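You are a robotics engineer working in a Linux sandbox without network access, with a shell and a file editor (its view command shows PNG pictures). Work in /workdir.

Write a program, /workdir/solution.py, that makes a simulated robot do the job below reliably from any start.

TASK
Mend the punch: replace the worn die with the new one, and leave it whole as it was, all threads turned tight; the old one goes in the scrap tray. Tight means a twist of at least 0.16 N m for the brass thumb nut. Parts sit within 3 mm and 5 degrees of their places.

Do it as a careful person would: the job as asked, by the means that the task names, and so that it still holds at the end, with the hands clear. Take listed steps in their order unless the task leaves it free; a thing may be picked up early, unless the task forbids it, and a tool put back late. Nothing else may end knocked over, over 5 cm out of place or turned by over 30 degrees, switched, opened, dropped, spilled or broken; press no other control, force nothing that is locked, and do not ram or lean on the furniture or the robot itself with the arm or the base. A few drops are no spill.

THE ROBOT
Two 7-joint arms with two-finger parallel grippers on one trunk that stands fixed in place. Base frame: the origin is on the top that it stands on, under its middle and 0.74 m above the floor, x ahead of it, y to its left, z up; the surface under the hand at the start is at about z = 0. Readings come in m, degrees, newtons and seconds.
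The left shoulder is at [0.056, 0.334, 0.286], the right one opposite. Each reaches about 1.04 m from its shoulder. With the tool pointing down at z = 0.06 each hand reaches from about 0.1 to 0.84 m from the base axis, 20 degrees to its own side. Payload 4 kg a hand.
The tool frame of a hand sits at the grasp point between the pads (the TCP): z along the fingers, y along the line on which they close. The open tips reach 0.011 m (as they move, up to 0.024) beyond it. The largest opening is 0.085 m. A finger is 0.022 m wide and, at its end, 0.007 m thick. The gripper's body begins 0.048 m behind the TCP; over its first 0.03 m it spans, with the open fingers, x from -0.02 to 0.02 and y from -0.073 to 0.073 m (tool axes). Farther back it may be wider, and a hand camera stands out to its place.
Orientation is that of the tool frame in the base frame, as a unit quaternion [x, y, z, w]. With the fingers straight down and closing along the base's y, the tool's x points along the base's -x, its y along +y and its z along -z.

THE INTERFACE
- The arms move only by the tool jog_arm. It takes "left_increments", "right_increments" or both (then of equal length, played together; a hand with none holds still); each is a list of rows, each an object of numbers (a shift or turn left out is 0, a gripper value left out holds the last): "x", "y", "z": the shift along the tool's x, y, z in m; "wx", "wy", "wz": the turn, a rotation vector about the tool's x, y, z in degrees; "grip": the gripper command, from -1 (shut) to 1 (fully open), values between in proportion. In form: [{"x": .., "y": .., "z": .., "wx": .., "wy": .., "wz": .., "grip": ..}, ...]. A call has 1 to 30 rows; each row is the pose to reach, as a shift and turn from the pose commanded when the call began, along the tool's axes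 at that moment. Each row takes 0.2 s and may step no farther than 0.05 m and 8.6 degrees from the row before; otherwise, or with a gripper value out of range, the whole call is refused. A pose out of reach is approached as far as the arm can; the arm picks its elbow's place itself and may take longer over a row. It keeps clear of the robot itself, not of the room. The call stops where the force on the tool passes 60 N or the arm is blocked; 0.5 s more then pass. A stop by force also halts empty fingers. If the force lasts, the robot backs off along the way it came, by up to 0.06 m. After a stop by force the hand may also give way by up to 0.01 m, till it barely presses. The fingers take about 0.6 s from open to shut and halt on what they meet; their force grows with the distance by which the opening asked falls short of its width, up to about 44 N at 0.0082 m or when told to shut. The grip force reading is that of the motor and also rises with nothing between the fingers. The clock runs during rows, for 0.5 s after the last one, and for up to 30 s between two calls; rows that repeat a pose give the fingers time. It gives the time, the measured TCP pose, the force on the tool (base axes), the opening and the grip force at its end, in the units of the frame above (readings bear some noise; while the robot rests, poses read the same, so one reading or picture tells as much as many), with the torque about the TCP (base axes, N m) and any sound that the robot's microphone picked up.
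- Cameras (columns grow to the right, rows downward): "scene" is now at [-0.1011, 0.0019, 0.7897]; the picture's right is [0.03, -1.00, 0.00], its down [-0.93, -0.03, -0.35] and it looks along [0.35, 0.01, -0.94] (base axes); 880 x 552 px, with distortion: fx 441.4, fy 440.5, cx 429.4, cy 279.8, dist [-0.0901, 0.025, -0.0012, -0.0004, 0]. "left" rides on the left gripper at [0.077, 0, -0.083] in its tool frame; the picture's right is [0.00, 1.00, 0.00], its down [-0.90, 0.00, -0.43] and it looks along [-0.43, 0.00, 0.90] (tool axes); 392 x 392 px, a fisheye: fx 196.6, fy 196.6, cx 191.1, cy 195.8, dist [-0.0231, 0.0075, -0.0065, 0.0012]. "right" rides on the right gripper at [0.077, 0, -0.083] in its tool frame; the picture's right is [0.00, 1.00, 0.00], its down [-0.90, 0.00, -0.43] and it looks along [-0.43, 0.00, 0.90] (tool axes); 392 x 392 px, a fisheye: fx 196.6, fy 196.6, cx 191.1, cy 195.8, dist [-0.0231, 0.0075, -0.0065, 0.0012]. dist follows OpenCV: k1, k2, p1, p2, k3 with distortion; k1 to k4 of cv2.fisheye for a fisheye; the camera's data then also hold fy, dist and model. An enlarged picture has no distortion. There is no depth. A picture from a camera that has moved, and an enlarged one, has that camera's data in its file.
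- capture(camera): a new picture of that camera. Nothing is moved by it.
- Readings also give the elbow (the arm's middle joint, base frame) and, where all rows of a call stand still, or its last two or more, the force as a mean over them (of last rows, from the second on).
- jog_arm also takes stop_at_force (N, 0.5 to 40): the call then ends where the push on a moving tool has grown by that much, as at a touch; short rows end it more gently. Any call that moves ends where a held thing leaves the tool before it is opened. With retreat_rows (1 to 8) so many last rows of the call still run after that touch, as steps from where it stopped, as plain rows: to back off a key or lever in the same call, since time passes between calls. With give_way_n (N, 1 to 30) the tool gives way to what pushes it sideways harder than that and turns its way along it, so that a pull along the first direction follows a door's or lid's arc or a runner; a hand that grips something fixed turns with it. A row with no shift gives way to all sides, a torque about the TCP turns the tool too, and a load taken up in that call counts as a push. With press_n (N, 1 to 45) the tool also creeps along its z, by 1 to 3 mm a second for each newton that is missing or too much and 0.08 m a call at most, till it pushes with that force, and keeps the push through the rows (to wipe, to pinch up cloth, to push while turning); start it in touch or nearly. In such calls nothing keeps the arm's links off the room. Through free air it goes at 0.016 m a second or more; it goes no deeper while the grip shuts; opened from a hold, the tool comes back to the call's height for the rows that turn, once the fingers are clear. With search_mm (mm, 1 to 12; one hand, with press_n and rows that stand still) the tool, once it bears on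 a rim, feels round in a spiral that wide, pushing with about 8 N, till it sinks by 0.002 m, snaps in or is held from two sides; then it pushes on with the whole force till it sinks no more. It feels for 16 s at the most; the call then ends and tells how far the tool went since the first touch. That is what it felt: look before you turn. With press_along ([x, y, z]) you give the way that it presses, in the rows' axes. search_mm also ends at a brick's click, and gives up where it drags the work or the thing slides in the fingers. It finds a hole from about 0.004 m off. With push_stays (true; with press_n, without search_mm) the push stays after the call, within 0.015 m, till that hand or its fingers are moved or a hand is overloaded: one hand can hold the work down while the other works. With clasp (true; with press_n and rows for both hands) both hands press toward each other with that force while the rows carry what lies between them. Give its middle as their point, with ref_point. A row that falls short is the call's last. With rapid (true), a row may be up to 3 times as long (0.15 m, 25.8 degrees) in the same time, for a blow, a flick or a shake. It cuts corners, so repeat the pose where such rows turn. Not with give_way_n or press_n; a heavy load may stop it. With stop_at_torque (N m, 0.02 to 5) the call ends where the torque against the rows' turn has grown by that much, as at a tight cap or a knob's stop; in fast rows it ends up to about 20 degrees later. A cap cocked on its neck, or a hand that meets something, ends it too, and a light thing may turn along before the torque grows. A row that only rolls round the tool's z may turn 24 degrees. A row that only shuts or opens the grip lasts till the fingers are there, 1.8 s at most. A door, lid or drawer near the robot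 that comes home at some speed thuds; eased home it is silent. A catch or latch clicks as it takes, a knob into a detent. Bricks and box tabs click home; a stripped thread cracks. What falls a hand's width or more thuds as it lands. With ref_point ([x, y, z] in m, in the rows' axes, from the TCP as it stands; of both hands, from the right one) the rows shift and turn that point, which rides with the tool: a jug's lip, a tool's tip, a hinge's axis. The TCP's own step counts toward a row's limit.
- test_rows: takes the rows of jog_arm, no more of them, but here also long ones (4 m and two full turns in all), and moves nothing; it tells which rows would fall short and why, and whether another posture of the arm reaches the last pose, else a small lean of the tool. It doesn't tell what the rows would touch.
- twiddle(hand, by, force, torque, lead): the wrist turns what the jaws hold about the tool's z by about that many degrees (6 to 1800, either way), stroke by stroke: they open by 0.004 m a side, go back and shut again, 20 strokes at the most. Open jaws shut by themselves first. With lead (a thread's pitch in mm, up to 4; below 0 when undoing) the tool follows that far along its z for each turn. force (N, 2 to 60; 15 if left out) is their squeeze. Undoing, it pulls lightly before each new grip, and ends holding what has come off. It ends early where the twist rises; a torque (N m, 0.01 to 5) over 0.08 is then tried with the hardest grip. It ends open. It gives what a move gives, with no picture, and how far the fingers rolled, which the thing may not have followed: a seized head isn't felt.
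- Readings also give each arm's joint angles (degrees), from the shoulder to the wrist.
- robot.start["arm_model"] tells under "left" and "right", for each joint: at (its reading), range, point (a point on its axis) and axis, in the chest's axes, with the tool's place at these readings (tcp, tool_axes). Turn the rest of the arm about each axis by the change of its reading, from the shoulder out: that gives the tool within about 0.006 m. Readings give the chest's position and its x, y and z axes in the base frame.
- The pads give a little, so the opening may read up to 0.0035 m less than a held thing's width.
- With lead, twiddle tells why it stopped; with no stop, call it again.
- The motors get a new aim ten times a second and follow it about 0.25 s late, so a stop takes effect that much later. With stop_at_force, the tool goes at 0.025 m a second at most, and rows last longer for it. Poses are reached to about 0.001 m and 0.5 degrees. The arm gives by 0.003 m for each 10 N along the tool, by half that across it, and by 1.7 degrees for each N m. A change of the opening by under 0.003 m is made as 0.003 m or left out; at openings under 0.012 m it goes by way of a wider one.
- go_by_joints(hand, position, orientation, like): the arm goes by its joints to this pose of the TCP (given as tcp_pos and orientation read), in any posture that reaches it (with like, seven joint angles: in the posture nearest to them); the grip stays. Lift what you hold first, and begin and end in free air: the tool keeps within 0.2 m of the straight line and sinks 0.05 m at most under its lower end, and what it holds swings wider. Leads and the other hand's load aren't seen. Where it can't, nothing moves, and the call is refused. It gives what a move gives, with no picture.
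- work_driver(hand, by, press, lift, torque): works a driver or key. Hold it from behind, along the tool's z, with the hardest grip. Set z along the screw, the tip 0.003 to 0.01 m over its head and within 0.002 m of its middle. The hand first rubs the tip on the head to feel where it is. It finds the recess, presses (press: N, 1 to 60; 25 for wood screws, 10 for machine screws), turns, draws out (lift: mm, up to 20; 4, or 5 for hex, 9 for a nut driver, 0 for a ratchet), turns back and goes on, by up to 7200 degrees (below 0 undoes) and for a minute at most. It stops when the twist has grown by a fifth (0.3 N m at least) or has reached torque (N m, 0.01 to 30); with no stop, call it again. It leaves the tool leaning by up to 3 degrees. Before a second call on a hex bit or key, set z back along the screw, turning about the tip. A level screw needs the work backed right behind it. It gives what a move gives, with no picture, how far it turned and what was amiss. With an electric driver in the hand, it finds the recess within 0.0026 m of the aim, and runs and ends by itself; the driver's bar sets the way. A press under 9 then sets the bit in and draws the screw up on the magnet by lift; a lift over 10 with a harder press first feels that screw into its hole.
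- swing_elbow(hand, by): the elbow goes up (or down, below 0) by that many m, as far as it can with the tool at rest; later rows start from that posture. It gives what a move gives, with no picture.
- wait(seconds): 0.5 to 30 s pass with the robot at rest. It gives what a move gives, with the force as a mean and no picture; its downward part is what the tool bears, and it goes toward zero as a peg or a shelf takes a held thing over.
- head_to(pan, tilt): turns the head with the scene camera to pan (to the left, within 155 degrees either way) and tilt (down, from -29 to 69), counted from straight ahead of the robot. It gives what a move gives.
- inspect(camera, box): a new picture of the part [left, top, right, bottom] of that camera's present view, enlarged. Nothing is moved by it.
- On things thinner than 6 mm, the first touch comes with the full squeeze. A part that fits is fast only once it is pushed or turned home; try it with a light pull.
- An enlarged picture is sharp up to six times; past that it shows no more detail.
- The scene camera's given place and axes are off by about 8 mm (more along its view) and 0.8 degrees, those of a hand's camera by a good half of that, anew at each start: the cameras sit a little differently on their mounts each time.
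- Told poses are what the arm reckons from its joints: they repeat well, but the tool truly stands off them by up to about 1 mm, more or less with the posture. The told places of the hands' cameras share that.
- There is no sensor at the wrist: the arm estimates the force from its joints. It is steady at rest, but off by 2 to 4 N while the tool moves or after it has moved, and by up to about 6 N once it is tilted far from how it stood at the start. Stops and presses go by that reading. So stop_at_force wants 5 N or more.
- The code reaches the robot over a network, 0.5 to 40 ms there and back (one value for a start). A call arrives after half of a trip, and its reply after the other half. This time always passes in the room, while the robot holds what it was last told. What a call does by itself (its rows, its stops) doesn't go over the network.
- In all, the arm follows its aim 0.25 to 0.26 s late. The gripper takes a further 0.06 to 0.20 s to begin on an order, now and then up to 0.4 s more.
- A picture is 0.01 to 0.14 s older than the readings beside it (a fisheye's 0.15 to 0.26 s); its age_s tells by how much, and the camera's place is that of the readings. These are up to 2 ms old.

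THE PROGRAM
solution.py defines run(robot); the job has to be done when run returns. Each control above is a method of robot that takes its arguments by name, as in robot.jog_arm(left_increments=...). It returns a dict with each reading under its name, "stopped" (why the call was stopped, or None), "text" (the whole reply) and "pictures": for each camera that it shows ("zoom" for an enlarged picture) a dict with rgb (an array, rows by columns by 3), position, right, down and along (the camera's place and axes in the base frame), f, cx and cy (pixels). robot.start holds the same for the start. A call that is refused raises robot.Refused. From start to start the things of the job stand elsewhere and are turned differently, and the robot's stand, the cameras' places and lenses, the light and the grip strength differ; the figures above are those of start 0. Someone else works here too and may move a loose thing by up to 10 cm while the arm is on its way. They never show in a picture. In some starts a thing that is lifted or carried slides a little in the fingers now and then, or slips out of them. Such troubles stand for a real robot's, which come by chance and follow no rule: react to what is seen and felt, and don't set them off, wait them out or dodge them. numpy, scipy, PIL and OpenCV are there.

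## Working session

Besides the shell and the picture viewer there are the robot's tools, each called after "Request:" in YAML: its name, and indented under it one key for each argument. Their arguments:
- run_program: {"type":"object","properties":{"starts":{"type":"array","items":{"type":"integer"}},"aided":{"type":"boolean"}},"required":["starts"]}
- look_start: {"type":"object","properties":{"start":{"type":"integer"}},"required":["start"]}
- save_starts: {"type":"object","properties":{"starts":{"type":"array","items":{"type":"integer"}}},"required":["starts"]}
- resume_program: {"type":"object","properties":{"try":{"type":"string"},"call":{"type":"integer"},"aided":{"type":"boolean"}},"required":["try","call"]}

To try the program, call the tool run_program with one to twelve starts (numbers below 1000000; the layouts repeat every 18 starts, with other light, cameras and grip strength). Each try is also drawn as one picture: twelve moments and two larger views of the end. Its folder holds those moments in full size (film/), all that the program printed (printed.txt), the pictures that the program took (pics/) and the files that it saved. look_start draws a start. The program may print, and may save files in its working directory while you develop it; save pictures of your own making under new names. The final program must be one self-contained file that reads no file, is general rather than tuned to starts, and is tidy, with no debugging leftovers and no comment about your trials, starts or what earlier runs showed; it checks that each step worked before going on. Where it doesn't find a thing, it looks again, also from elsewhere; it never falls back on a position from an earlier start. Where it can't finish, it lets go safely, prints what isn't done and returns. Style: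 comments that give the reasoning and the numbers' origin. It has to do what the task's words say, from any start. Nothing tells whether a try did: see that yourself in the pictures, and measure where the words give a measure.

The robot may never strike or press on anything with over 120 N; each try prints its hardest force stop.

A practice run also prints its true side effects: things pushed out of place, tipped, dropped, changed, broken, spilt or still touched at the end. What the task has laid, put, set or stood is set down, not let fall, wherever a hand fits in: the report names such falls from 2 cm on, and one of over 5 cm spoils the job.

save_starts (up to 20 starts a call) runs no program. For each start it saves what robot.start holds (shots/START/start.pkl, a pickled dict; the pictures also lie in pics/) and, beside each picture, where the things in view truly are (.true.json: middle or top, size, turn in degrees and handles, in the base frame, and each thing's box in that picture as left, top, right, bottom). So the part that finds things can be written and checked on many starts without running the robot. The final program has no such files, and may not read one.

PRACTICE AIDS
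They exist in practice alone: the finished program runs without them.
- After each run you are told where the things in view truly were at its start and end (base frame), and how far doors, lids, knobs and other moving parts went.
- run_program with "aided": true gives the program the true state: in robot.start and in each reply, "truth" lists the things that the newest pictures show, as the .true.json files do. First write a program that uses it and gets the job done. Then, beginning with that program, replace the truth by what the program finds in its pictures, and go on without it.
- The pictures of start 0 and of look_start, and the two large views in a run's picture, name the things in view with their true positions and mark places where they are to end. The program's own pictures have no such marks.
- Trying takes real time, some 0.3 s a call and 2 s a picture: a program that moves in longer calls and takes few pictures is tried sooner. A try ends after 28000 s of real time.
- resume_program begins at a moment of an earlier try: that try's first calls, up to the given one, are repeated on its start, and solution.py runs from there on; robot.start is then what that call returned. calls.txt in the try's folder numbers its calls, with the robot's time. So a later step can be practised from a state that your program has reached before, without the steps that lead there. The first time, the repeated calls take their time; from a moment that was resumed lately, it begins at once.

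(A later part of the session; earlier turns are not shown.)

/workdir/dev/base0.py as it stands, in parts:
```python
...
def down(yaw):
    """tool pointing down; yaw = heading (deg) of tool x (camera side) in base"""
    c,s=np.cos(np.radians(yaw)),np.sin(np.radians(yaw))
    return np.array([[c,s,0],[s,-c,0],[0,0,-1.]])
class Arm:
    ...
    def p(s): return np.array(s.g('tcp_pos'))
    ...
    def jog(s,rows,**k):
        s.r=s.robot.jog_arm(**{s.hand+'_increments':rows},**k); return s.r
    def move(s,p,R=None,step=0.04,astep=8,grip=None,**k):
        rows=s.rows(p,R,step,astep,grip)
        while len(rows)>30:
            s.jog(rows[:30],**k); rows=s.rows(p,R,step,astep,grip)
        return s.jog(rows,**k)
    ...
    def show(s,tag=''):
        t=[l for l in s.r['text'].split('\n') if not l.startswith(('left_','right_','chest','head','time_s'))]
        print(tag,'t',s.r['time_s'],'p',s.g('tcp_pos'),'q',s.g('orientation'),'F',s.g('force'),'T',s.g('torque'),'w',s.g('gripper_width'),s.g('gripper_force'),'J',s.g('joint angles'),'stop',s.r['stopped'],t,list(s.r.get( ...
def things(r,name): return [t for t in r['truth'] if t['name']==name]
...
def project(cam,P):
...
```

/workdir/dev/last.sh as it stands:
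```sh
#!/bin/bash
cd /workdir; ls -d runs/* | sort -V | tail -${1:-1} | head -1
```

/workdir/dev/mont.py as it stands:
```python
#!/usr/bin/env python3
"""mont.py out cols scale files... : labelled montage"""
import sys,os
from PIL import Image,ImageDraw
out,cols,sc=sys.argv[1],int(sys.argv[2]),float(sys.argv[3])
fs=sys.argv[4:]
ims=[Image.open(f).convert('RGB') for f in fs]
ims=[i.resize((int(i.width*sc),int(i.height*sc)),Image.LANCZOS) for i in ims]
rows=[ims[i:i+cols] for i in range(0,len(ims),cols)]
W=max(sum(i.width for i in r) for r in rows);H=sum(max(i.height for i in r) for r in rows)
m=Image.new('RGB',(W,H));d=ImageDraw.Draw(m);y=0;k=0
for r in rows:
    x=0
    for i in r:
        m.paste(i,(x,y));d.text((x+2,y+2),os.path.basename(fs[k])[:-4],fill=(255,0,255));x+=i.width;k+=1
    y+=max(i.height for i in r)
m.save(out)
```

Request:
run_program:
  starts: [0]
  aided: true

```text
start 0: the program ran to its end; ended at 393 s after 25 calls; force stops 0; side effects: none; picture: runs/004_start0/film.png
truly, at the start (base frame, m): new die middle [0.045, -0.131, 0.01], turned -87.0 degrees; yellow stripper plate middle [0.143, 0.107, 0.042], turned -88.0 degrees; red urethane spring middle [0.141, 0.165, 0.063], turned -88.0 degrees; red urethane spring middle [0.145, 0.049, 0.063], turned -88.0 degrees; punch holder plate middle [0.143, 0.107, 0.082], turned -88.0 degrees; brass thumb nut middle [0.141, 0.165, 0.104], turned -88.0 degrees; brass thumb nut middle [0.145, 0.049, 0.104], turned -88.0 degrees; scrap tray top [0.214, -0.18, 0.005], turned -88.0 degrees; leaflet middle [0.397, 0.177, 0.133], turned -94.0 degrees; red scrap tray middle [0.214, -0.18, 0.016], turned -88.0 degrees
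truly, at the end (base frame, m): new die middle [0.045, -0.131, 0.01], turned -87.0 degrees; yellow stripper plate middle [0.143, 0.107, 0.042], turned -88.0 degrees; red urethane spring middle [0.141, 0.165, 0.063], turned -88.0 degrees; red urethane spring middle [0.145, 0.049, 0.063], turned -88.0 degrees; punch holder plate middle [0.143, 0.107, 0.082], turned -88.0 degrees; brass thumb nut middle [0.141, 0.165, 0.112], turned 104.0 degrees; brass thumb nut middle [0.145, 0.049, 0.104], turned -88.0 degrees; scrap tray top [0.214, -0.18, 0.005], turned -88.0 degrees; leaflet middle [0.397, 0.177, 0.133], turned -94.0 degrees; red scrap tray middle [0.214, -0.18, 0.016], turned -88.0 degrees
6 ['stopped', 'text', 'time_s', 'chest position', 'chest axes', 'head pan, tilt', 'fingers rolled', 'strokes', 'truth', 'pictures']
[([0.141, 0.165, 0.107], -88.0), ([0.145, 0.049, 0.104], -88.0)]
 t 149.9 p [0.141, 0.165, 0.1276] q [0.715, -0.699, -0.005, 0.0] F [0.7, -0.8, -0.1] T [0.2, -0.04, 0.05] w 0.0444 0.0 J [47.6, 52.2, -61.6, 89.3, 48.2, 67.9, 152.7] stop None ['fingers rolled: -720.0', 'strokes: 5'] []
127.52642679214478 ['stopped', 'text', 'time_s', 'chest position', 'chest axes', 'head pan, tilt', 'fingers rolled', 'strokes', 'truth', 'pictures']
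[([0.141, 0.165, 0.109], -88.0), ([0.145, 0.049, 0.104], -88.0)]
 t 218.2 p [0.1409, 0.165, 0.1305] q [0.713, -0.702, -0.004, 0.0] F [-1.0, -1.9, -1.0] T [0.21, -0.12, -0.19] w 0.0444 0.0 J [47.5, 52.1, -62.1, 89.1, 48.3, 68.5, 152.1] stop None ['fingers rolled: -720.0', 'strokes: 5'] []
143.50100708007812 ['stopped', 'text', 'time_s', 'chest position', 'chest axes', 'head pan, tilt', 'fingers rolled', 'strokes', 'truth', 'pictures']
[([0.141, 0.165, 0.112], -89.0), ([0.145, 0.049, 0.104], -88.0)]
 t 268.1 p [0.1415, 0.1649, 0.1317] q [0.101, 0.995, 0.004, -0.006] F [-0.6, -1.5, 0.1] T [0.3, 0.01, 0.09] w 0.0449 0.0 J [57.2, 42.1, -38.7, 89.5, 28.8, 58.3, 64.5] stop it turns too hard, or the strokes slip, at about 0.57 N m ['fingers rolled: -217.0', 'strokes: 5', 'stopped: it turns too hard, or the strokes slip, at about 0.57 N m'] []
90.32484078407288 ['stopped', 'text', 'time_s', 'chest position', 'chest axes', 'head pan, tilt', 'fingers rolled', 'strokes', 'truth', 'pictures']
[([0.141, 0.165, 0.112], 104.0), ([0.145, 0.049, 0.104], -88.0)]
 t 330.7 p [0.1421, 0.1666, 0.1324] q [-0.439, 0.898, 0.0, -0.005] F [1.2, -0.1, 0.8] T [0.03, 0.2, 0.11] w 0.0444 0.0 J [50.6, 48.5, -54.1, 88.0, 41.2, 65.4, 119.0] stop None ['fingers rolled: -235.0', 'strokes: 8'] []
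124.18987941741943 ['stopped', 'text', 'time_s', 'chest position', 'chest axes', 'head pan, tilt', 'fingers rolled', 'strokes', 'truth', 'pictures']
[([0.141, 0.165, 0.112], 104.0), ([0.145, 0.049, 0.104], -88.0)]
 t 393.1 p [0.1408, 0.1658, 0.1347] q [0.765, -0.644, -0.001, 0.004] F [-0.1, -2.1, -0.3] T [0.47, -0.09, -0.1] w 0.0444 0.0 J [47.3, 53.2, -64.1, 87.8, 49.2, 71.0, 160.6] stop None ['fingers rolled: -591.0', 'strokes: 5'] []
118.88178420066833 ['stopped', 'text', 'time_s', 'chest position', 'chest axes', 'head pan, tilt', 'fingers rolled', 'strokes', 'truth', 'pictures']
[([0.141, 0.165, 0.112], 104.0), ([0.145, 0.049, 0.104], -88.0)]
```

```bash
cd /workdir; d=$(dev/last.sh); cat $d/printed.txt; ls $d/pics/*.png; 
```

```text
 t 2.7 p [0.3514, 0.499, 0.3795] q [-0.174, 0.985, 0.001, 0.001] F [0.1, -1.2, 1.2] T [0.01, 0.01, 0.12] w 0.0852 0.1 J [-88.9, 35.8, -105.2, 88.5, 35.1, 100.1, 147.3] stop None ["left joints allow a turn about the tool's z of: [50.0, -360.0]"] []
 t 6.0 p [0.0501, 0.7209, 0.3511] q [-0.574, 0.819, 0.0, -0.003] F [-1.3, -1.4, 0.2] T [0.08, -0.31, 0.0] w 0.0852 0.0 J [-136.7, 50.5, -109.1, 84.5, 50.1, 108.5, 148.7] stop None ["left joints allow a turn about the tool's z of: [30.0, -360.0]"] []
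 t 7.8 p [0.2499, -0.0002, 0.3196] q [0.382, 0.924, -0.002, -0.001] F [0.4, -0.9, 1.8] T [0.26, 0.12, 0.23] w 0.0852 0.1 J [50.0, 10.8, -11.9, 92.3, 2.2, 77.2, 72.8] stop None ["right joints allow a turn about the tool's z of: [250.0, -110.0]"] []
 t 9.9 p [0.1414, 0.1658, 0.1696] q [0.695, 0.719, -0.001, 0.002] F [0.1, -1.3, 0.5] T [0.22, -0.07, 0.09] w 0.0503 0.1 J [77.3, 33.6, -5.4, 86.7, 3.6, 60.1, 8.3] stop None ["right joints allow a turn about the tool's z of: [210.0, -210.0]"] []
 t 10.7 p [0.1417, 0.1648, 0.1507] q [0.696, 0.718, 0.003, 0.0] F [-0.3, -0.8, 1.9] T [0.15, 0.02, 0.05] w 0.0503 0.0 J [77.1, 34.7, -5.4, 88.7, 3.8, 56.6, 8.1] stop None ["right joints allow a turn about the tool's z of: [210.0, -210.0]"] []
 t 12.4 p [0.1404, 0.1652, 0.1221] q [0.693, 0.721, -0.001, -0.002] F [0.2, -0.8, 0.8] T [0.13, 0.04, -0.1] w 0.0503 0.1 J [76.9, 37.0, -5.7, 90.6, 4.0, 52.5, 8.3] stop None ["right joints allow a turn about the tool's z of: [210.0, -210.0]"] []
 t 13.4 p [0.1407, 0.1651, 0.1221] q [0.693, 0.721, -0.001, -0.002] F [0.6, -0.8, 0.8] T [0.09, 0.04, -0.09] w 0.0299 44.0 J [76.9, 37.0, -5.7, 90.6, 4.1, 52.5, 8.3] stop None ["right joints allow a turn about the tool's z of: [210.0, -210.0]"] []
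 t 80.8 p [0.1405, 0.1648, 0.1251] q [0.714, -0.7, 0.0, -0.004] F [0.3, 0.2, 1.1] T [-0.06, -0.01, 0.1] w 0.0444 0.1 J [49.0, 51.0, -58.8, 89.5, 46.8, 66.6, 153.3] stop None ['fingers rolled: -720.0', 'strokes: 6'] []
121.6090738773346 ['stopped', 'text', 'time_s', 'chest position', 'chest axes', 'head pan, tilt', 'fingers rolled', 'strokes', 'truth', 'pictures']
[([0.141, 0.165, 0.107], -88.0), ([0.145, 0.049, 0.104], -88.0)]
 t 149.9 p [0.141, 0.165, 0.1276] q [0.715, -0.699, -0.005, 0.0] F [0.7, -0.8, -0.1] T [0.2, -0.04, 0.05] w 0.0444 0.0 J [47.6, 52.2, -61.6, 89.3, 48.2, 67.9, 152.7] stop None ['fingers rolled: -720.0', 'strokes: 5'] []
127.52642679214478 ['stopped', 'text', 'time_s', 'chest position', 'chest axes', 'head pan, tilt', 'fingers rolled', 'strokes', 'truth', 'pictures']
[([0.141, 0.165, 0.109], -88.0), ([0.145, 0.049, 0.104], -88.0)]
 t 218.2 p [0.1409, 0.165, 0.1305] q [0.713, -0.702, -0.004, 0.0] F [-1.0, -1.9, -1.0] T [0.21, -0.12, -0.19] w 0.0444 0.0 J [47.5, 52.1, -62.1, 89.1, 48.3, 68.5, 152.1] stop None ['fingers rolled: -720.0', 'strokes: 5'] []
143.50100708007812 ['stopped', 'text', 'time_s', 'chest position', 'chest axes', 'head pan, tilt', 'fingers rolled', 'strokes', 'truth', 'pictures']
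[([0.141, 0.165, 0.112], -89.0), ([0.145, 0.049, 0.104], -88.0)]
 t 268.1 p [0.1415, 0.1649, 0.1317] q [0.101, 0.995, 0.004, -0.006] F [-0.6, -1.5, 0.1] T [0.3, 0.01, 0.09] w 0.0449 0.0 J [57.2, 42.1, -38.7, 89.5, 28.8, 58.3, 64.5] stop it turns too hard, or the strokes slip, at about 0.57 N m ['fingers rolled: -217.0', 'strokes: 5', 'stopped: it turns too hard, or the strokes slip, at about 0.57 N m'] []
90.32484078407288 ['stopped', 'text', 'time_s', 'chest position', 'chest axes', 'head pan, tilt', 'fingers rolled', 'strokes', 'truth', 'pictures']
[([0.141, 0.165, 0.112], 104.0), ([0.145, 0.049, 0.104], -88.0)]
 t 330.7 p [0.1421, 0.1666, 0.1324] q [-0.439, 0.898, 0.0, -0.005] F [1.2, -0.1, 0.8] T [0.03, 0.2, 0.11] w 0.0444 0.0 J [50.6, 48.5, -54.1, 88.0, 41.2, 65.4, 119.0] stop None ['fingers rolled: -235.0', 'strokes: 8'] []
124.18987941741943 ['stopped', 'text', 'time_s', 'chest position', 'chest axes', 'head pan, tilt', 'fingers rolled', 'strokes', 'truth', 'pictures']
[([0.141, 0.165, 0.112], 104.0), ([0.145, 0.049, 0.104], -88.0)]
 t 393.1 p [0.1408, 0.1658, 0.1347] q [0.765, -0.644, -0.001, 0.004] F [-0.1, -2.1, -0.3] T [0.47, -0.09, -0.1] w 0.0444 0.0 J [47.3, 53.2, -64.1, 87.8, 49.2, 71.0, 160.6] stop None ['fingers rolled: -591.0', 'strokes: 5'] []
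118.88178420066833 ['stopped', 'text', 'time_s', 'chest position', 'chest axes', 'head pan, tilt', 'fingers rolled', 'strokes', 'truth', 'pictures']
[([0.141, 0.165, 0.112], 104.0), ([0.145, 0.049, 0.104], -88.0)]
runs/004_start0/pics/000_left.png
runs/004_start0/pics/000_right.png
runs/004_start0/pics/000_scene.png
runs/004_start0/pics/007_right.png
runs/004_start0/pics/008_zoom.png
runs/004_start0/pics/011_right.png
runs/004_start0/pics/012_zoom.png
runs/004_start0/pics/014_right.png
runs/004_start0/pics/015_zoom.png
runs/004_start0/pics/018_right.png
runs/004_start0/pics/021_right.png
runs/004_start0/pics/024_right.png
runs/004_start0/pics/027_right.png
runs/004_start0/pics/030_right.png
runs/004_start0/pics/033_right.png
```

```bash
cd /workdir; p=runs/004_start0/pics; dev/mont.py /tmp/m.png 4 1 $p/007_right.png $p/008_zoom.png $p/012_zoom.png $p/015_zoom.png $p/024_right.png $p/027_right.png $p/030_right.png $p/033_right.png; cat runs/004_start0/calls.txt | tail -14
```

```text
12 13.4 s capture
13 13.4 s inspect
14 80.8 s twiddle
15 80.8 s capture
16 149.9 s twiddle
17 149.9 s capture
18 218.2 s twiddle
19 218.2 s capture
20 268.1 s twiddle
21 268.1 s capture
22 330.7 s twiddle
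23 330.7 s capture
24 393.1 s twiddle
25 393.1 s capture
```

View /tmp/m.png

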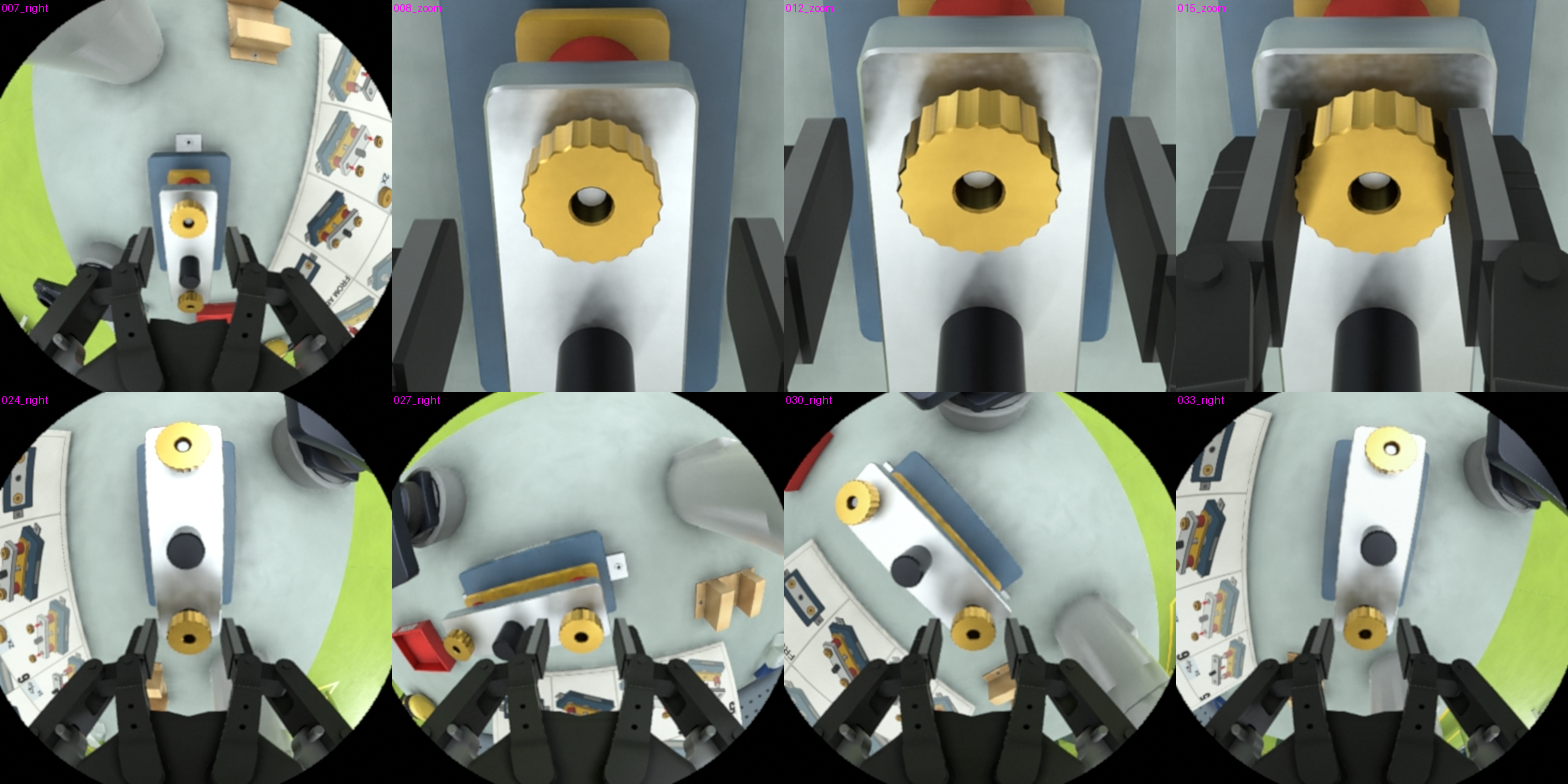

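```bash
cd /workdir; cat dev/base0.py > solution.py; cat >> solution.py <<'EOF'
def nuts(robot):
    r=robot.capture(camera='right');print([ (t['centre'],t['yaw'],t['tilt']) for t in things(r,'brass thumb nut')])
def run(robot):
    a=Arm(robot,'right')
    a.r=robot.wait(seconds=0.5); a.show()
    a.move((0.1412,0.165,0.130),down(165)); a.show()
    a.jog([{'grip':-1}]); a.show(); nuts(robot)
    for i in range(6):
        a.jog([{'z':-0.001}]); a.show(); nuts(robot)
    a.jog([{'z':-0.002*k} for k in range(1,6)],stop_at_force=15); a.show(); nuts(robot)
EOF
```

```text
(no output)
```

Request:
resume_program:
  try: "004_start0"
  call: 21
  aided: true

```text
start 0: the program ran to its end; ended at 279 s after 18 calls; force stops 0; side effects: die nut0 is still touched; picture: runs/005_start0/film.png
truly, at the start (base frame, m): new die middle [0.045, -0.131, 0.01], turned -87.0 degrees; yellow stripper plate middle [0.143, 0.107, 0.042], turned -88.0 degrees; red urethane spring middle [0.141, 0.165, 0.063], turned -88.0 degrees; red urethane spring middle [0.145, 0.049, 0.063], turned -88.0 degrees; punch holder plate middle [0.143, 0.107, 0.082], turned -88.0 degrees; brass thumb nut middle [0.141, 0.165, 0.104], turned -88.0 degrees; brass thumb nut middle [0.145, 0.049, 0.104], turned -88.0 degrees; scrap tray top [0.214, -0.18, 0.005], turned -88.0 degrees; leaflet middle [0.397, 0.177, 0.133], turned -94.0 degrees; red scrap tray middle [0.214, -0.18, 0.016], turned -88.0 degrees
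truly, at the end (base frame, m): new die middle [0.045, -0.131, 0.01], turned -87.0 degrees; yellow stripper plate middle [0.143, 0.107, 0.042], turned -88.0 degrees; red urethane spring middle [0.141, 0.165, 0.063], turned -88.0 degrees; red urethane spring middle [0.145, 0.049, 0.063], turned -88.0 degrees; punch holder plate middle [0.143, 0.107, 0.082], turned -88.0 degrees; brass thumb nut middle [0.141, 0.165, 0.128], turned 104.0 degrees; brass thumb nut middle [0.145, 0.049, 0.104], turned -88.0 degrees; scrap tray top [0.214, -0.18, 0.005], turned -88.0 degrees; leaflet middle [0.397, 0.177, 0.133], turned -94.0 degrees; red scrap tray middle [0.214, -0.18, 0.016], turned -88.0 degrees
F [-1.8, -1.8, 1.4] T [0.45, -0.12, 0.12] w 0.0296 44.1 J [58.7, 42.0, -37.2, 89.2, 28.5, 58.5, 60.6] stop None ["right joints allow a turn about the tool's z of: [290.0, -140.0]"] []
[([0.141, 0.165, 0.112], 104.0, 0), ([0.145, 0.049, 0.104], -88.0, 0)]
 t 272.6 p [0.1411, 0.1653, 0.1316] q [0.134, 0.991, 0.002, 0.002] F [-0.7, -2.3, 0.7] T [0.39, -0.27, -0.05] w 0.0296 43.7 J [58.7, 41.8, -37.3, 89.2, 28.5, 58.6, 60.6] stop None ["right joints allow a turn about the tool's z of: [290.0, -140.0]"] []
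[([0.141, 0.166, 0.114], 104.0, 0), ([0.145, 0.049, 0.104], -88.0, 0)]
 t 273.3 p [0.141, 0.1654, 0.1332] q [0.134, 0.991, 0.0, 0.001] F [-0.6, -2.2, -0.9] T [0.39, -0.14, 0.05] w 0.0296 43.9 J [58.6, 41.8, -37.4, 88.9, 28.3, 59.0, 60.8] stop None ["right joints allow a turn about the tool's z of: [290.0, -140.0]"] []
[([0.141, 0.166, 0.114], 104.0, 0), ([0.145, 0.049, 0.104], -88.0, 0)]
 t 274.8 p [0.141, 0.1646, 0.1331] q [0.134, 0.991, 0.0, 0.002] F [-0.7, -1.8, -1.1] T [0.29, -0.14, 0.04] w 0.0296 43.4 J [58.6, 41.7, -37.4, 89.0, 28.4, 58.9, 60.8] stop None ["right joints allow a turn about the tool's z of: [290.0, -140.0]"] []
[([0.141, 0.165, 0.114], 104.0, 0), ([0.145, 0.049, 0.104], -88.0, 0)]
 t 275.6 p [0.1409, 0.1651, 0.134] q [0.134, 0.991, 0.0, 0.001] F [-0.3, -1.5, -0.7] T [0.24, -0.07, 0.06] w 0.0296 43.9 J [58.6, 41.7, -37.4, 88.9, 28.3, 59.1, 60.8] stop None ["right joints allow a turn about the tool's z of: [290.0, -140.0]"] []
[([0.141, 0.165, 0.115], 104.0, 0), ([0.145, 0.049, 0.104], -88.0, 0)]
 t 276.3 p [0.1408, 0.1652, 0.135] q [0.134, 0.991, 0.001, 0.002] F [-0.7, -1.1, -0.6] T [0.11, -0.11, -0.01] w 0.0296 43.7 J [58.6, 41.6, -37.5, 88.8, 28.2, 59.2, 60.9] stop None ["right joints allow a turn about the tool's z of: [290.0, -140.0]"] []
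[([0.141, 0.165, 0.116], 104.0, 0), ([0.145, 0.049, 0.104], -88.0, 0)]
 t 277.1 p [0.1408, 0.1651, 0.1364] q [0.134, 0.991, 0.0, 0.002] F [-0.4, -1.3, -0.4] T [0.23, -0.18, -0.04] w 0.0296 44.3 J [58.6, 41.5, -37.5, 88.7, 28.2, 59.4, 61.0] stop None ["right joints allow a turn about the tool's z of: [290.0, -140.0]"] []
[([0.141, 0.165, 0.118], 104.0, 0), ([0.145, 0.049, 0.104], -88.0, 0)]
 t 278.6 p [0.141, 0.165, 0.1465] q [0.134, 0.991, 0.0, 0.001] F [0.0, -0.8, -1.5] T [0.15, 0.01, -0.2] w 0.0296 43.5 J [58.3, 40.8, -38.0, 88.0, 27.6, 60.8, 61.5] stop None ["right joints allow a turn about the tool's z of: [290.0, -140.0]"] []
[([0.141, 0.165, 0.128], 104.0, 0), ([0.145, 0.049, 0.104], -88.0, 0)]
```

```bash
cd /workdir; ls runs; head -7 runs/005_start0/printed.txt | cut -c1-200; cat runs/005_start0/calls.txt | tail -20
```

```text
002_start0
003_start0
004_start0
005_start0
 t 269.2 p [0.1415, 0.1648, 0.1315] q [0.101, 0.995, 0.004, -0.006] F [-0.6, -1.4, 0.2] T [0.28, 0.01, 0.09] w 0.0449 0.0 J [57.2, 42.1, -38.7, 89.5, 28.8, 58.3, 64.5] stop None [] []
 t 269.9 p [0.1409, 0.1647, 0.1301] q [0.132, 0.991, 0.0, 0.002] F [-0.8, -1.8, 0.8] T [0.37, -0.09, 0.01] w 0.0449 0.1 J [58.7, 42.0, -37.3, 89.2, 28.6, 58.6, 60.8] stop None ["right joints allow a t
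 t 271.0 p [0.1408, 0.165, 0.1303] q [0.134, 0.991, 0.001, 0.001] F [-1.8, -1.8, 1.4] T [0.45, -0.12, 0.12] w 0.0296 44.1 J [58.7, 42.0, -37.2, 89.2, 28.5, 58.5, 60.6] stop None ["right joints allow a
[([0.141, 0.165, 0.112], 104.0, 0), ([0.145, 0.049, 0.104], -88.0, 0)]
 t 272.6 p [0.1411, 0.1653, 0.1316] q [0.134, 0.991, 0.002, 0.002] F [-0.7, -2.3, 0.7] T [0.39, -0.27, -0.05] w 0.0296 43.7 J [58.7, 41.8, -37.3, 89.2, 28.5, 58.6, 60.6] stop None ["right joints allow
[([0.141, 0.166, 0.114], 104.0, 0), ([0.145, 0.049, 0.104], -88.0, 0)]
 t 273.3 p [0.141, 0.1654, 0.1332] q [0.134, 0.991, 0.0, 0.001] F [-0.6, -2.2, -0.9] T [0.39, -0.14, 0.05] w 0.0296 43.9 J [58.6, 41.8, -37.4, 88.9, 28.3, 59.0, 60.8] stop None ["right joints allow a 
20 268.1 s twiddle
21 268.1 s capture
22 269.2 s wait
23 269.9 s jog_arm
24 271.0 s jog_arm
25 271.1 s capture
26 272.6 s jog_arm
27 272.6 s capture
28 273.3 s jog_arm
29 273.3 s capture
30 274.8 s jog_arm
31 274.9 s capture
32 275.6 s jog_arm
33 275.6 s capture
34 276.3 s jog_arm
35 276.4 s capture
36 277.1 s jog_arm
37 277.1 s capture
38 278.6 s jog_arm
39 278.7 s capture
```

```bash
cd /workdir; cat > dev/geo.py <<'EOF'
import numpy as np, json, cv2, pickle
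from base0 import project
def load(f):
    c=json.load(open(f[:-4]+'.json')); c['rgb']=cv2.imread(f)[:,:,::-1].copy(); return c
def rays(c,uv):
    uv=np.atleast_2d(np.asarray(uv,float)); fy=c.get('fy',c['f'])
    K=np.array([[c['f'],0,c['cx']],[0,fy,c['cy']],[0,0,1]])
    m=c.get('model')
    if m=='fisheye': n=cv2.fisheye.undistortPoints(uv[None],K,np.array(c['dist']))[0]
    elif m: n=cv2.undistortPoints(uv[:,None],K,np.array(c['dist'],float))[:,0]
    else: n=(uv-[c['cx'],c['cy']])/[c['f'],fy]
    d=n[:,:1]*np.array(c['right'])+n[:,1:]*np.array(c['down'])+np.array(c['along'])
    return d/np.linalg.norm(d,axis=1,keepdims=True)
def onz(c,uv,z):
    d=rays(c,uv);p=np.array(c['position']);return p+d*((z-p[2])/d[:,2:])
def tri(obs):
    A=np.zeros((3,3));b=np.zeros(3)
    for c,uv in obs:
        d=rays(c,uv)[0];M=np.eye(3)-np.outer(d,d);A+=M;b+=M@np.array(c['position'])
    return np.linalg.solve(A,b)
def ortho(c,x0,x1,y0,y1,z,res=0.001):
    xs=np.arange(x1,x0,-res);ys=np.arange(y1,y0,-res)
    X,Y=np.meshgrid(xs,ys,indexing='ij')
    uv=project(c,np.c_[X.ravel(),Y.ravel(),np.full(X.size,z)]).astype(np.float32).reshape(*X.shape,2)
    return cv2.remap(c['rgb'],uv[...,0],uv[...,1],cv2.INTER_LINEAR)
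EOF
cat > /tmp/a.py <<'EOF'
import sys; sys.path.insert(0,'/workdir/dev')
from geo import *
np.set_printoptions(precision=4,suppress=True)
# ortho views in punch frame for all layouts
out=[]
for s in range(18):
    c=load(f'shots/{s}/pics/000_scene.png')
    t=[x for x in json.load(open(f'shots/{s}/pics/000_scene.true.json'))['things'] if x['name']=='punch holder plate'][0]
    a=np.radians(t['yaw']);u=np.array([np.cos(a),np.sin(a),0]);v=np.array([-u[1],u[0],0])
    res=0.003
    U,V=np.meshgrid(np.arange(-0.8,0.8,res),np.arange(0.62,-0.36,-res))
    P=np.array([*t['centre'][:2],0])+U.reshape(-1,1)*u+V.reshape(-1,1)*v
    uv=project(c,P).astype(np.float32).reshape(*U.shape,2)
    im=cv2.remap(c['rgb'],uv[...,0],uv[...,1],cv2.INTER_LINEAR)
    for k in np.arange(-0.8,0.8,0.1):
        for m in np.arange(-0.3,0.62,0.1):
            cv2.circle(im,(int(round((k+0.8)/res)),int(round((0.62-m)/res))),1,(255,0,255),-1)
    cv2.putText(im,str(s),(3,20),0,0.7,(255,0,0),2)
    out.append(im)
m=np.vstack([np.hstack(out[i*3:i*3+3]) for i in range(6)])
cv2.imwrite('/tmp/m.png',m[:,:,::-1])
z=load('runs/002_start0/pics/008_zoom.png')
print('rest base',onz(z,[(748,224),(720,477),(696,342)],0.004))
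print('rest foot',onz(z,[(678,224),(643,470),(540,476),(358,230),(318,480),(215,484)],0.004))
for h in (0.04,0.045,0.05): print(h,onz(z,[(607,144),(573,408),(460,410),(272,152),(231,414),(117,415)],h))
z=load('runs/002_start0/pics/006_zoom.png')
print('nuts',onz(z,[(169,187),(615,176)],0.113))
print('screws',onz(z,[(93,310),(787,293)],0.006))
print('tabs',onz(z,[(65,264),(60,361),(820,247),(821,345)],0.004))
print('base',onz(z,[(116,450),(745,430),(740,126)],0.024))
EOF
python3 /tmp/a.py
```

```text
rest base [[0.2351 0.325  0.004 ]
 [0.1758 0.3215 0.004 ]
 [0.2068 0.3318 0.004 ]]
rest foot [[0.2346 0.3404 0.004 ]
 [0.1768 0.3383 0.004 ]
 [0.1748 0.3602 0.004 ]
 [0.2309 0.4107 0.004 ]
 [0.1723 0.4078 0.004 ]
 [0.1707 0.4297 0.004 ]]
0.04 [[0.2372 0.3431 0.04  ]
 [0.1772 0.3397 0.04  ]
 [0.176  0.3629 0.04  ]
 [0.2331 0.4137 0.04  ]
 [0.1737 0.4101 0.04  ]
 [0.1727 0.4335 0.04  ]]
0.045 [[0.2349 0.3408 0.045 ]
 [0.1754 0.3374 0.045 ]
 [0.1742 0.3605 0.045 ]
 [0.2308 0.411  0.045 ]
 [0.1718 0.4073 0.045 ]
 [0.1709 0.4307 0.045 ]]
0.05 [[0.2327 0.3385 0.05  ]
 [0.1735 0.3352 0.05  ]
 [0.1723 0.3581 0.05  ]
 [0.2286 0.4082 0.05  ]
 [0.17   0.4046 0.05  ]
 [0.169  0.4278 0.05  ]]
nuts [[0.1345 0.1696 0.113 ]
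 [0.1412 0.0534 0.113 ]]
screws [[0.1323 0.2144 0.006 ]
 [0.1441 0.0083 0.006 ]]
tabs [[ 0.147   0.2251  0.004 ]
 [ 0.1169  0.2229  0.004 ]
 [ 0.1595 -0.0011  0.004 ]
 [ 0.129  -0.0022  0.004 ]]
base [[0.0856 0.198  0.024 ]
 [0.0972 0.0189 0.024 ]
 [0.1901 0.0238 0.024 ]]
```

View /tmp/m.png

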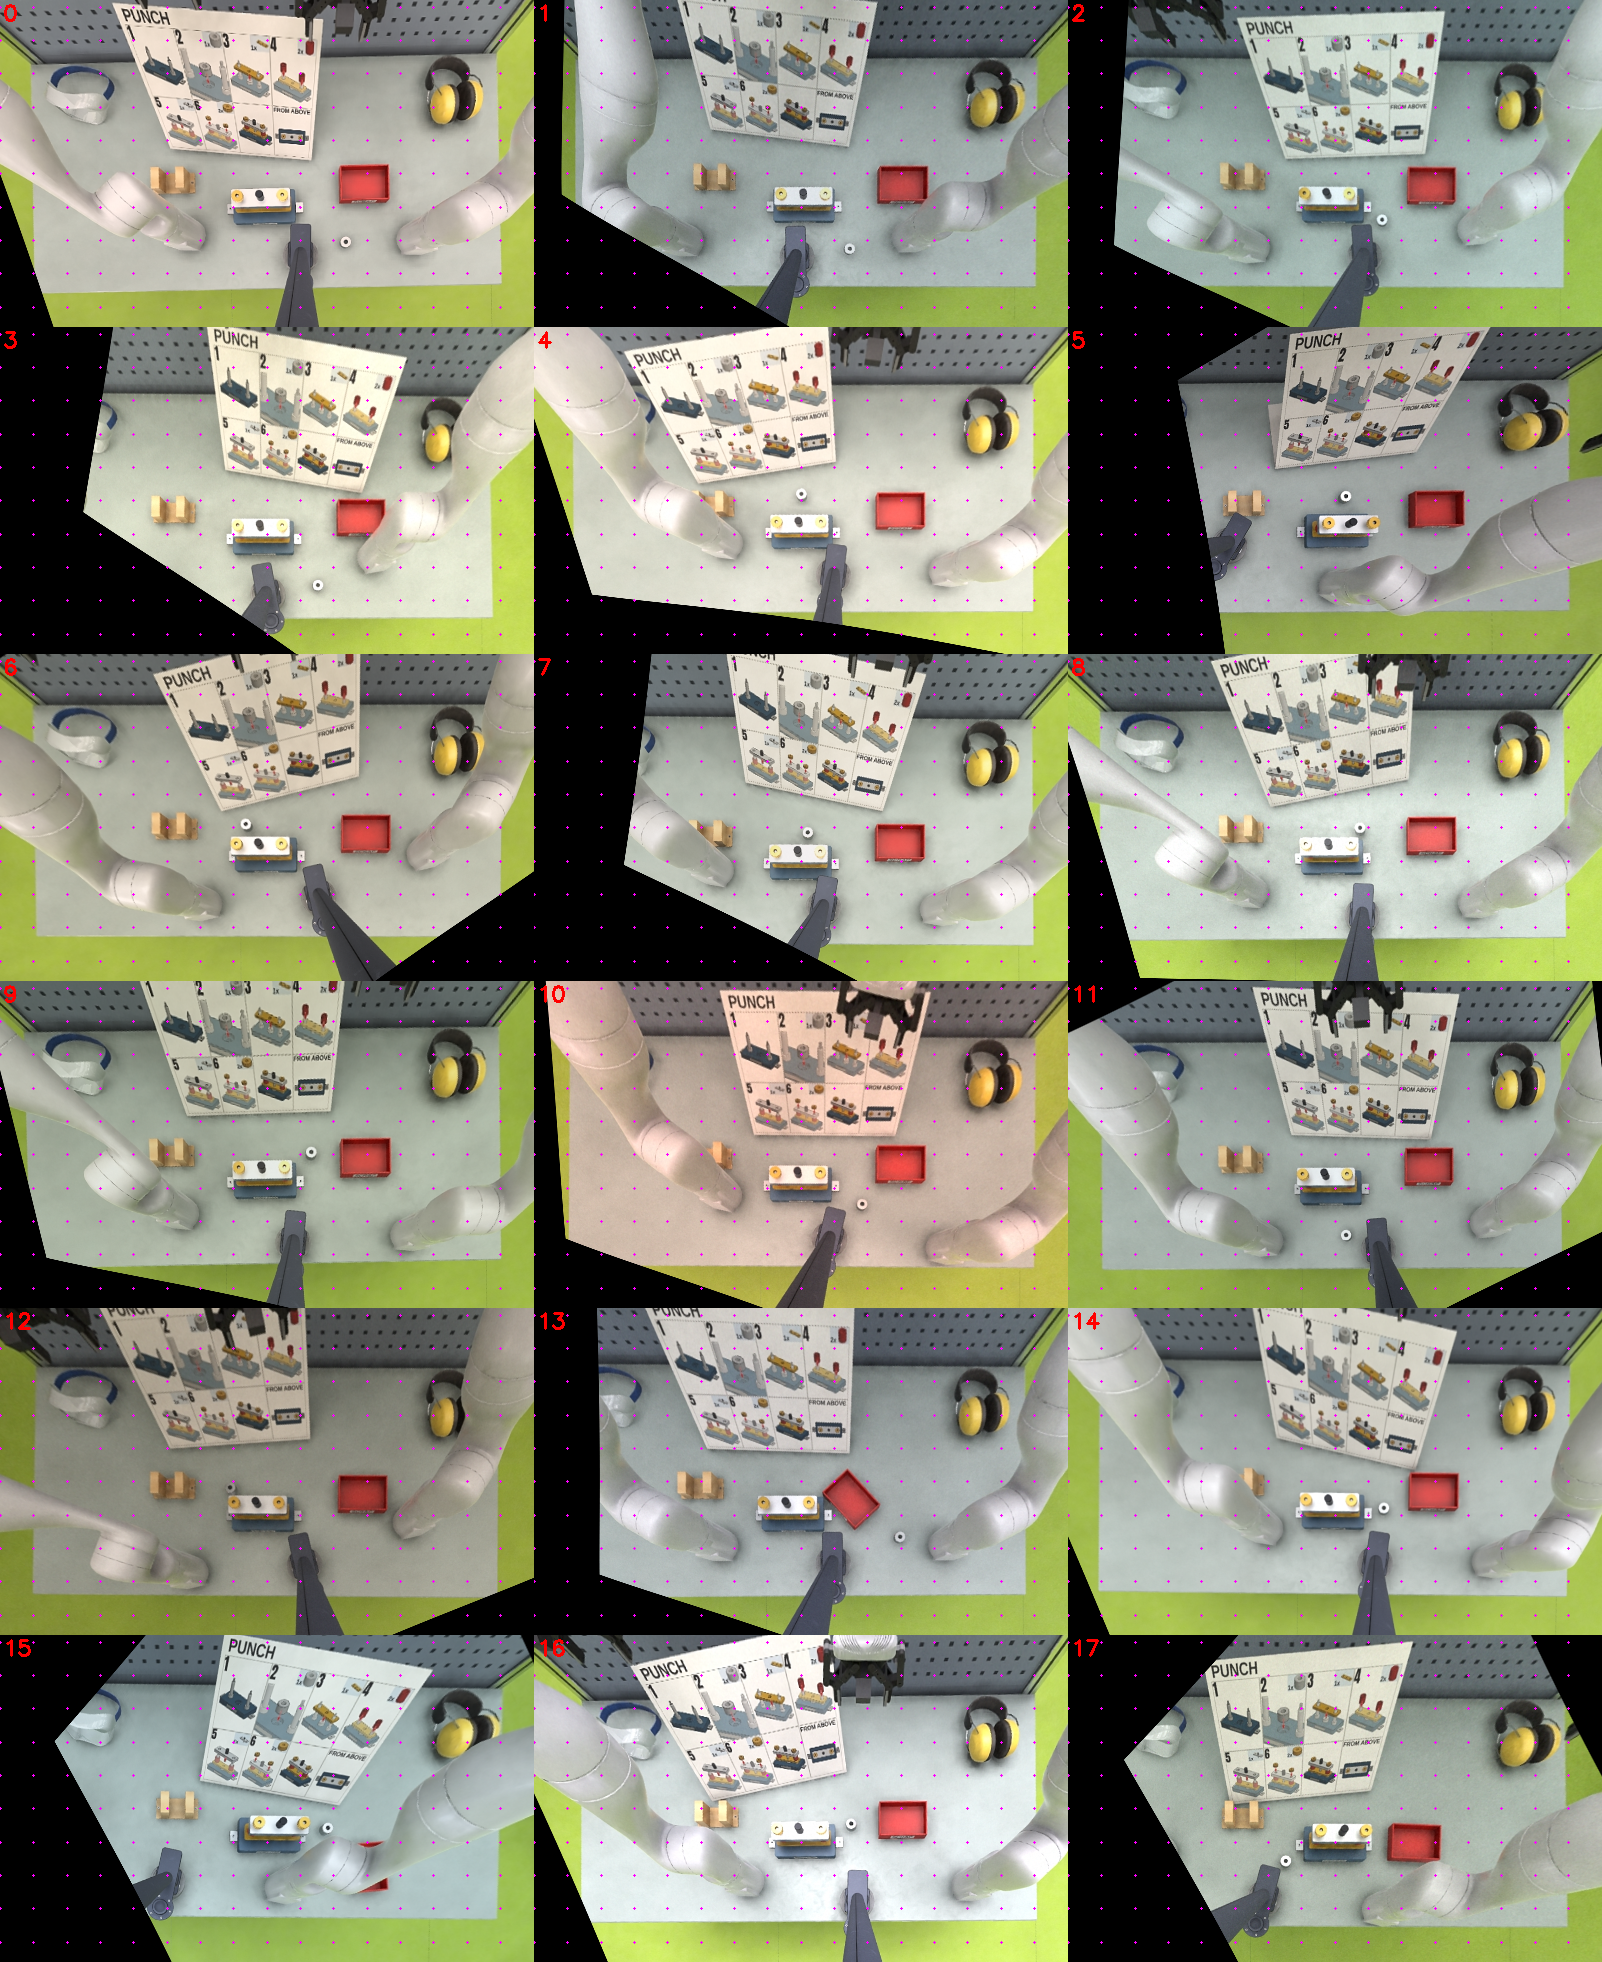

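```bash
cd /workdir; cat > dev/layouts.py <<'EOF'
import json,numpy as np
def layout(s):
    th={}
    for cam in ('scene','left','right'):
        for x in json.load(open(f'/workdir/shots/{s%18}/pics/000_{cam}.true.json'))['things']: th.setdefault(x['name'],x)
    t=th['punch holder plate'];a=np.radians(t['yaw']);u=np.array([np.cos(a),np.sin(a)]);v=np.array([-u[1],u[0]])
    c=np.array(t['centre'][:2])
    return dict(c=c,u=u,v=v,yaw=t['yaw'],rest=c-0.27*u+0.08*v,die=np.array(th['new die']['centre'][:2]),tray=th.get('red scrap tray'),leaflet=th['leaflet'])
if __name__=='__main__':
    L=np.array([0.06,0.33]);R=np.array([0.06,-0.33])
    for s in range(18):
        l=layout(s);d=lambda p:'%.2f/%.2f'%(np.linalg.norm(p-L),np.linalg.norm(p-R))
        n=[l['c']+k*0.058*l['u'] for k in(-1,1)]
        print(s,'nutL',d(n[0]),'nutR',d(n[1]),'mast',np.round([np.linalg.norm(x-[0.03,0]) for x in n],3),'rest',l['rest'].round(2),d(l['rest']),'die',l['die'],d(l['die']),'tray',d(np.array(l['tray']['centre'][:2])) if l['tray'] else None)
EOF
python3 dev/layouts.py; python3 - <<'EOF'
from PIL import Image
p='/workdir/runs/003_start0/pics/'
a=Image.open(p+'020_right.png').crop((140,90,250,200)).resize((550,550),Image.LANCZOS)
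b=Image.open(p+'012_right.png').crop((50,0,160,110)).resize((550,550),Image.LANCZOS)
c=Image.open('/workdir/runs/004_start0/pics/027_right.png').crop((0,60,110,200)).resize((432,550),Image.LANCZOS)
m=Image.new('RGB',(1532,550));m.paste(a,(0,0));m.paste(b,(550,0));m.paste(c,(1100,0));m.save('/tmp/m.png')
EOF
```

```text
0 nutL 0.18/0.50 nutR 0.29/0.39 mast [0.199 0.125] rest [0.21 0.38] 0.16/0.73 die [ 0.045 -0.131] 0.46/0.20 tray 0.53/0.21
1 nutL 0.31/0.38 nutR 0.42/0.27 mast [0.132 0.148] rest [0.24 0.25] 0.20/0.60 die [ 0.025 -0.155] 0.49/0.18 tray None
2 nutL 0.22/0.48 nutR 0.32/0.37 mast [0.195 0.128] rest [0.26 0.34] 0.20/0.70 die [ 0.107 -0.059] 0.39/0.28 tray None
3 nutL 0.31/0.39 nutR 0.42/0.28 mast [0.158 0.151] rest [0.3  0.24] 0.26/0.61 die [ 0.004 -0.149] 0.48/0.19 tray 0.65/0.12
4 nutL 0.17/0.50 nutR 0.29/0.39 mast [0.185 0.109] rest [0.17 0.39] 0.12/0.72 die [0.229 0.124] 0.27/0.48 tray 0.53/0.22
5 nutL 0.54/0.17 nutR 0.65/0.17 mast [0.241 0.357] rest [0.13 0.03] 0.31/0.36 die [ 0.298 -0.218] 0.60/0.26 tray 0.86/0.37
6 nutL 0.19/0.52 nutR 0.28/0.40 mast [0.227 0.132] rest [0.3  0.37] 0.24/0.74 die [0.257 0.158] 0.26/0.53 tray 0.51/0.18
7 nutL 0.19/0.48 nutR 0.31/0.37 mast [0.168 0.108] rest [0.15 0.37] 0.10/0.71 die [0.213 0.085] 0.29/0.44 tray 0.54/0.22
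8 nutL 0.21/0.50 nutR 0.31/0.39 mast [0.206 0.148] rest [0.24 0.37] 0.18/0.72 die [0.259 0.018] 0.37/0.40 tray 0.55/0.23
9 nutL 0.21/0.50 nutR 0.31/0.39 mast [0.207 0.155] rest [0.23 0.37] 0.17/0.72 die [ 0.267 -0.028] 0.41/0.37 tray 0.55/0.25
10 nutL 0.17/0.51 nutR 0.28/0.40 mast [0.2   0.137] rest [0.16 0.4 ] 0.12/0.74 die [ 0.126 -0.069] 0.40/0.27 tray 0.52/0.27
11 nutL 0.21/0.53 nutR 0.30/0.42 mast [0.252 0.177] rest [0.3  0.39] 0.25/0.76 die [0.054 0.091] 0.24/0.42 tray 0.53/0.24
12 nutL 0.23/0.49 nutR 0.32/0.37 mast [0.213 0.136] rest [0.31 0.33] 0.25/0.71 die [0.274 0.162] 0.27/0.54 tray 0.55/0.16
13 nutL 0.18/0.51 nutR 0.28/0.40 mast [0.212 0.132] rest [0.23 0.39] 0.18/0.74 die [ 0.081 -0.195] 0.53/0.14 tray None
14 nutL 0.15/0.53 nutR 0.26/0.42 mast [0.221 0.14 ] rest [0.18 0.42] 0.15/0.76 die [ 0.166 -0.002] 0.35/0.34 tray 0.50/0.26
15 nutL 0.55/0.18 nutR 0.66/0.15 mast [0.257 0.365] rest [0.22 0.02] 0.35/0.39 die [ 0.254 -0.423] 0.78/0.22 tray 0.90/0.25
16 nutL 0.16/0.56 nutR 0.26/0.45 mast [0.262 0.181] rest [0.26 0.43] 0.22/0.78 die [0.234 0.022] 0.35/0.39 tray 0.50/0.27
17 nutL 0.45/0.27 nutR 0.57/0.20 mast [0.193 0.289] rest [0.22 0.12] 0.26/0.48 die [ 0.124 -0.031] 0.37/0.31 tray 0.74/0.22
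```

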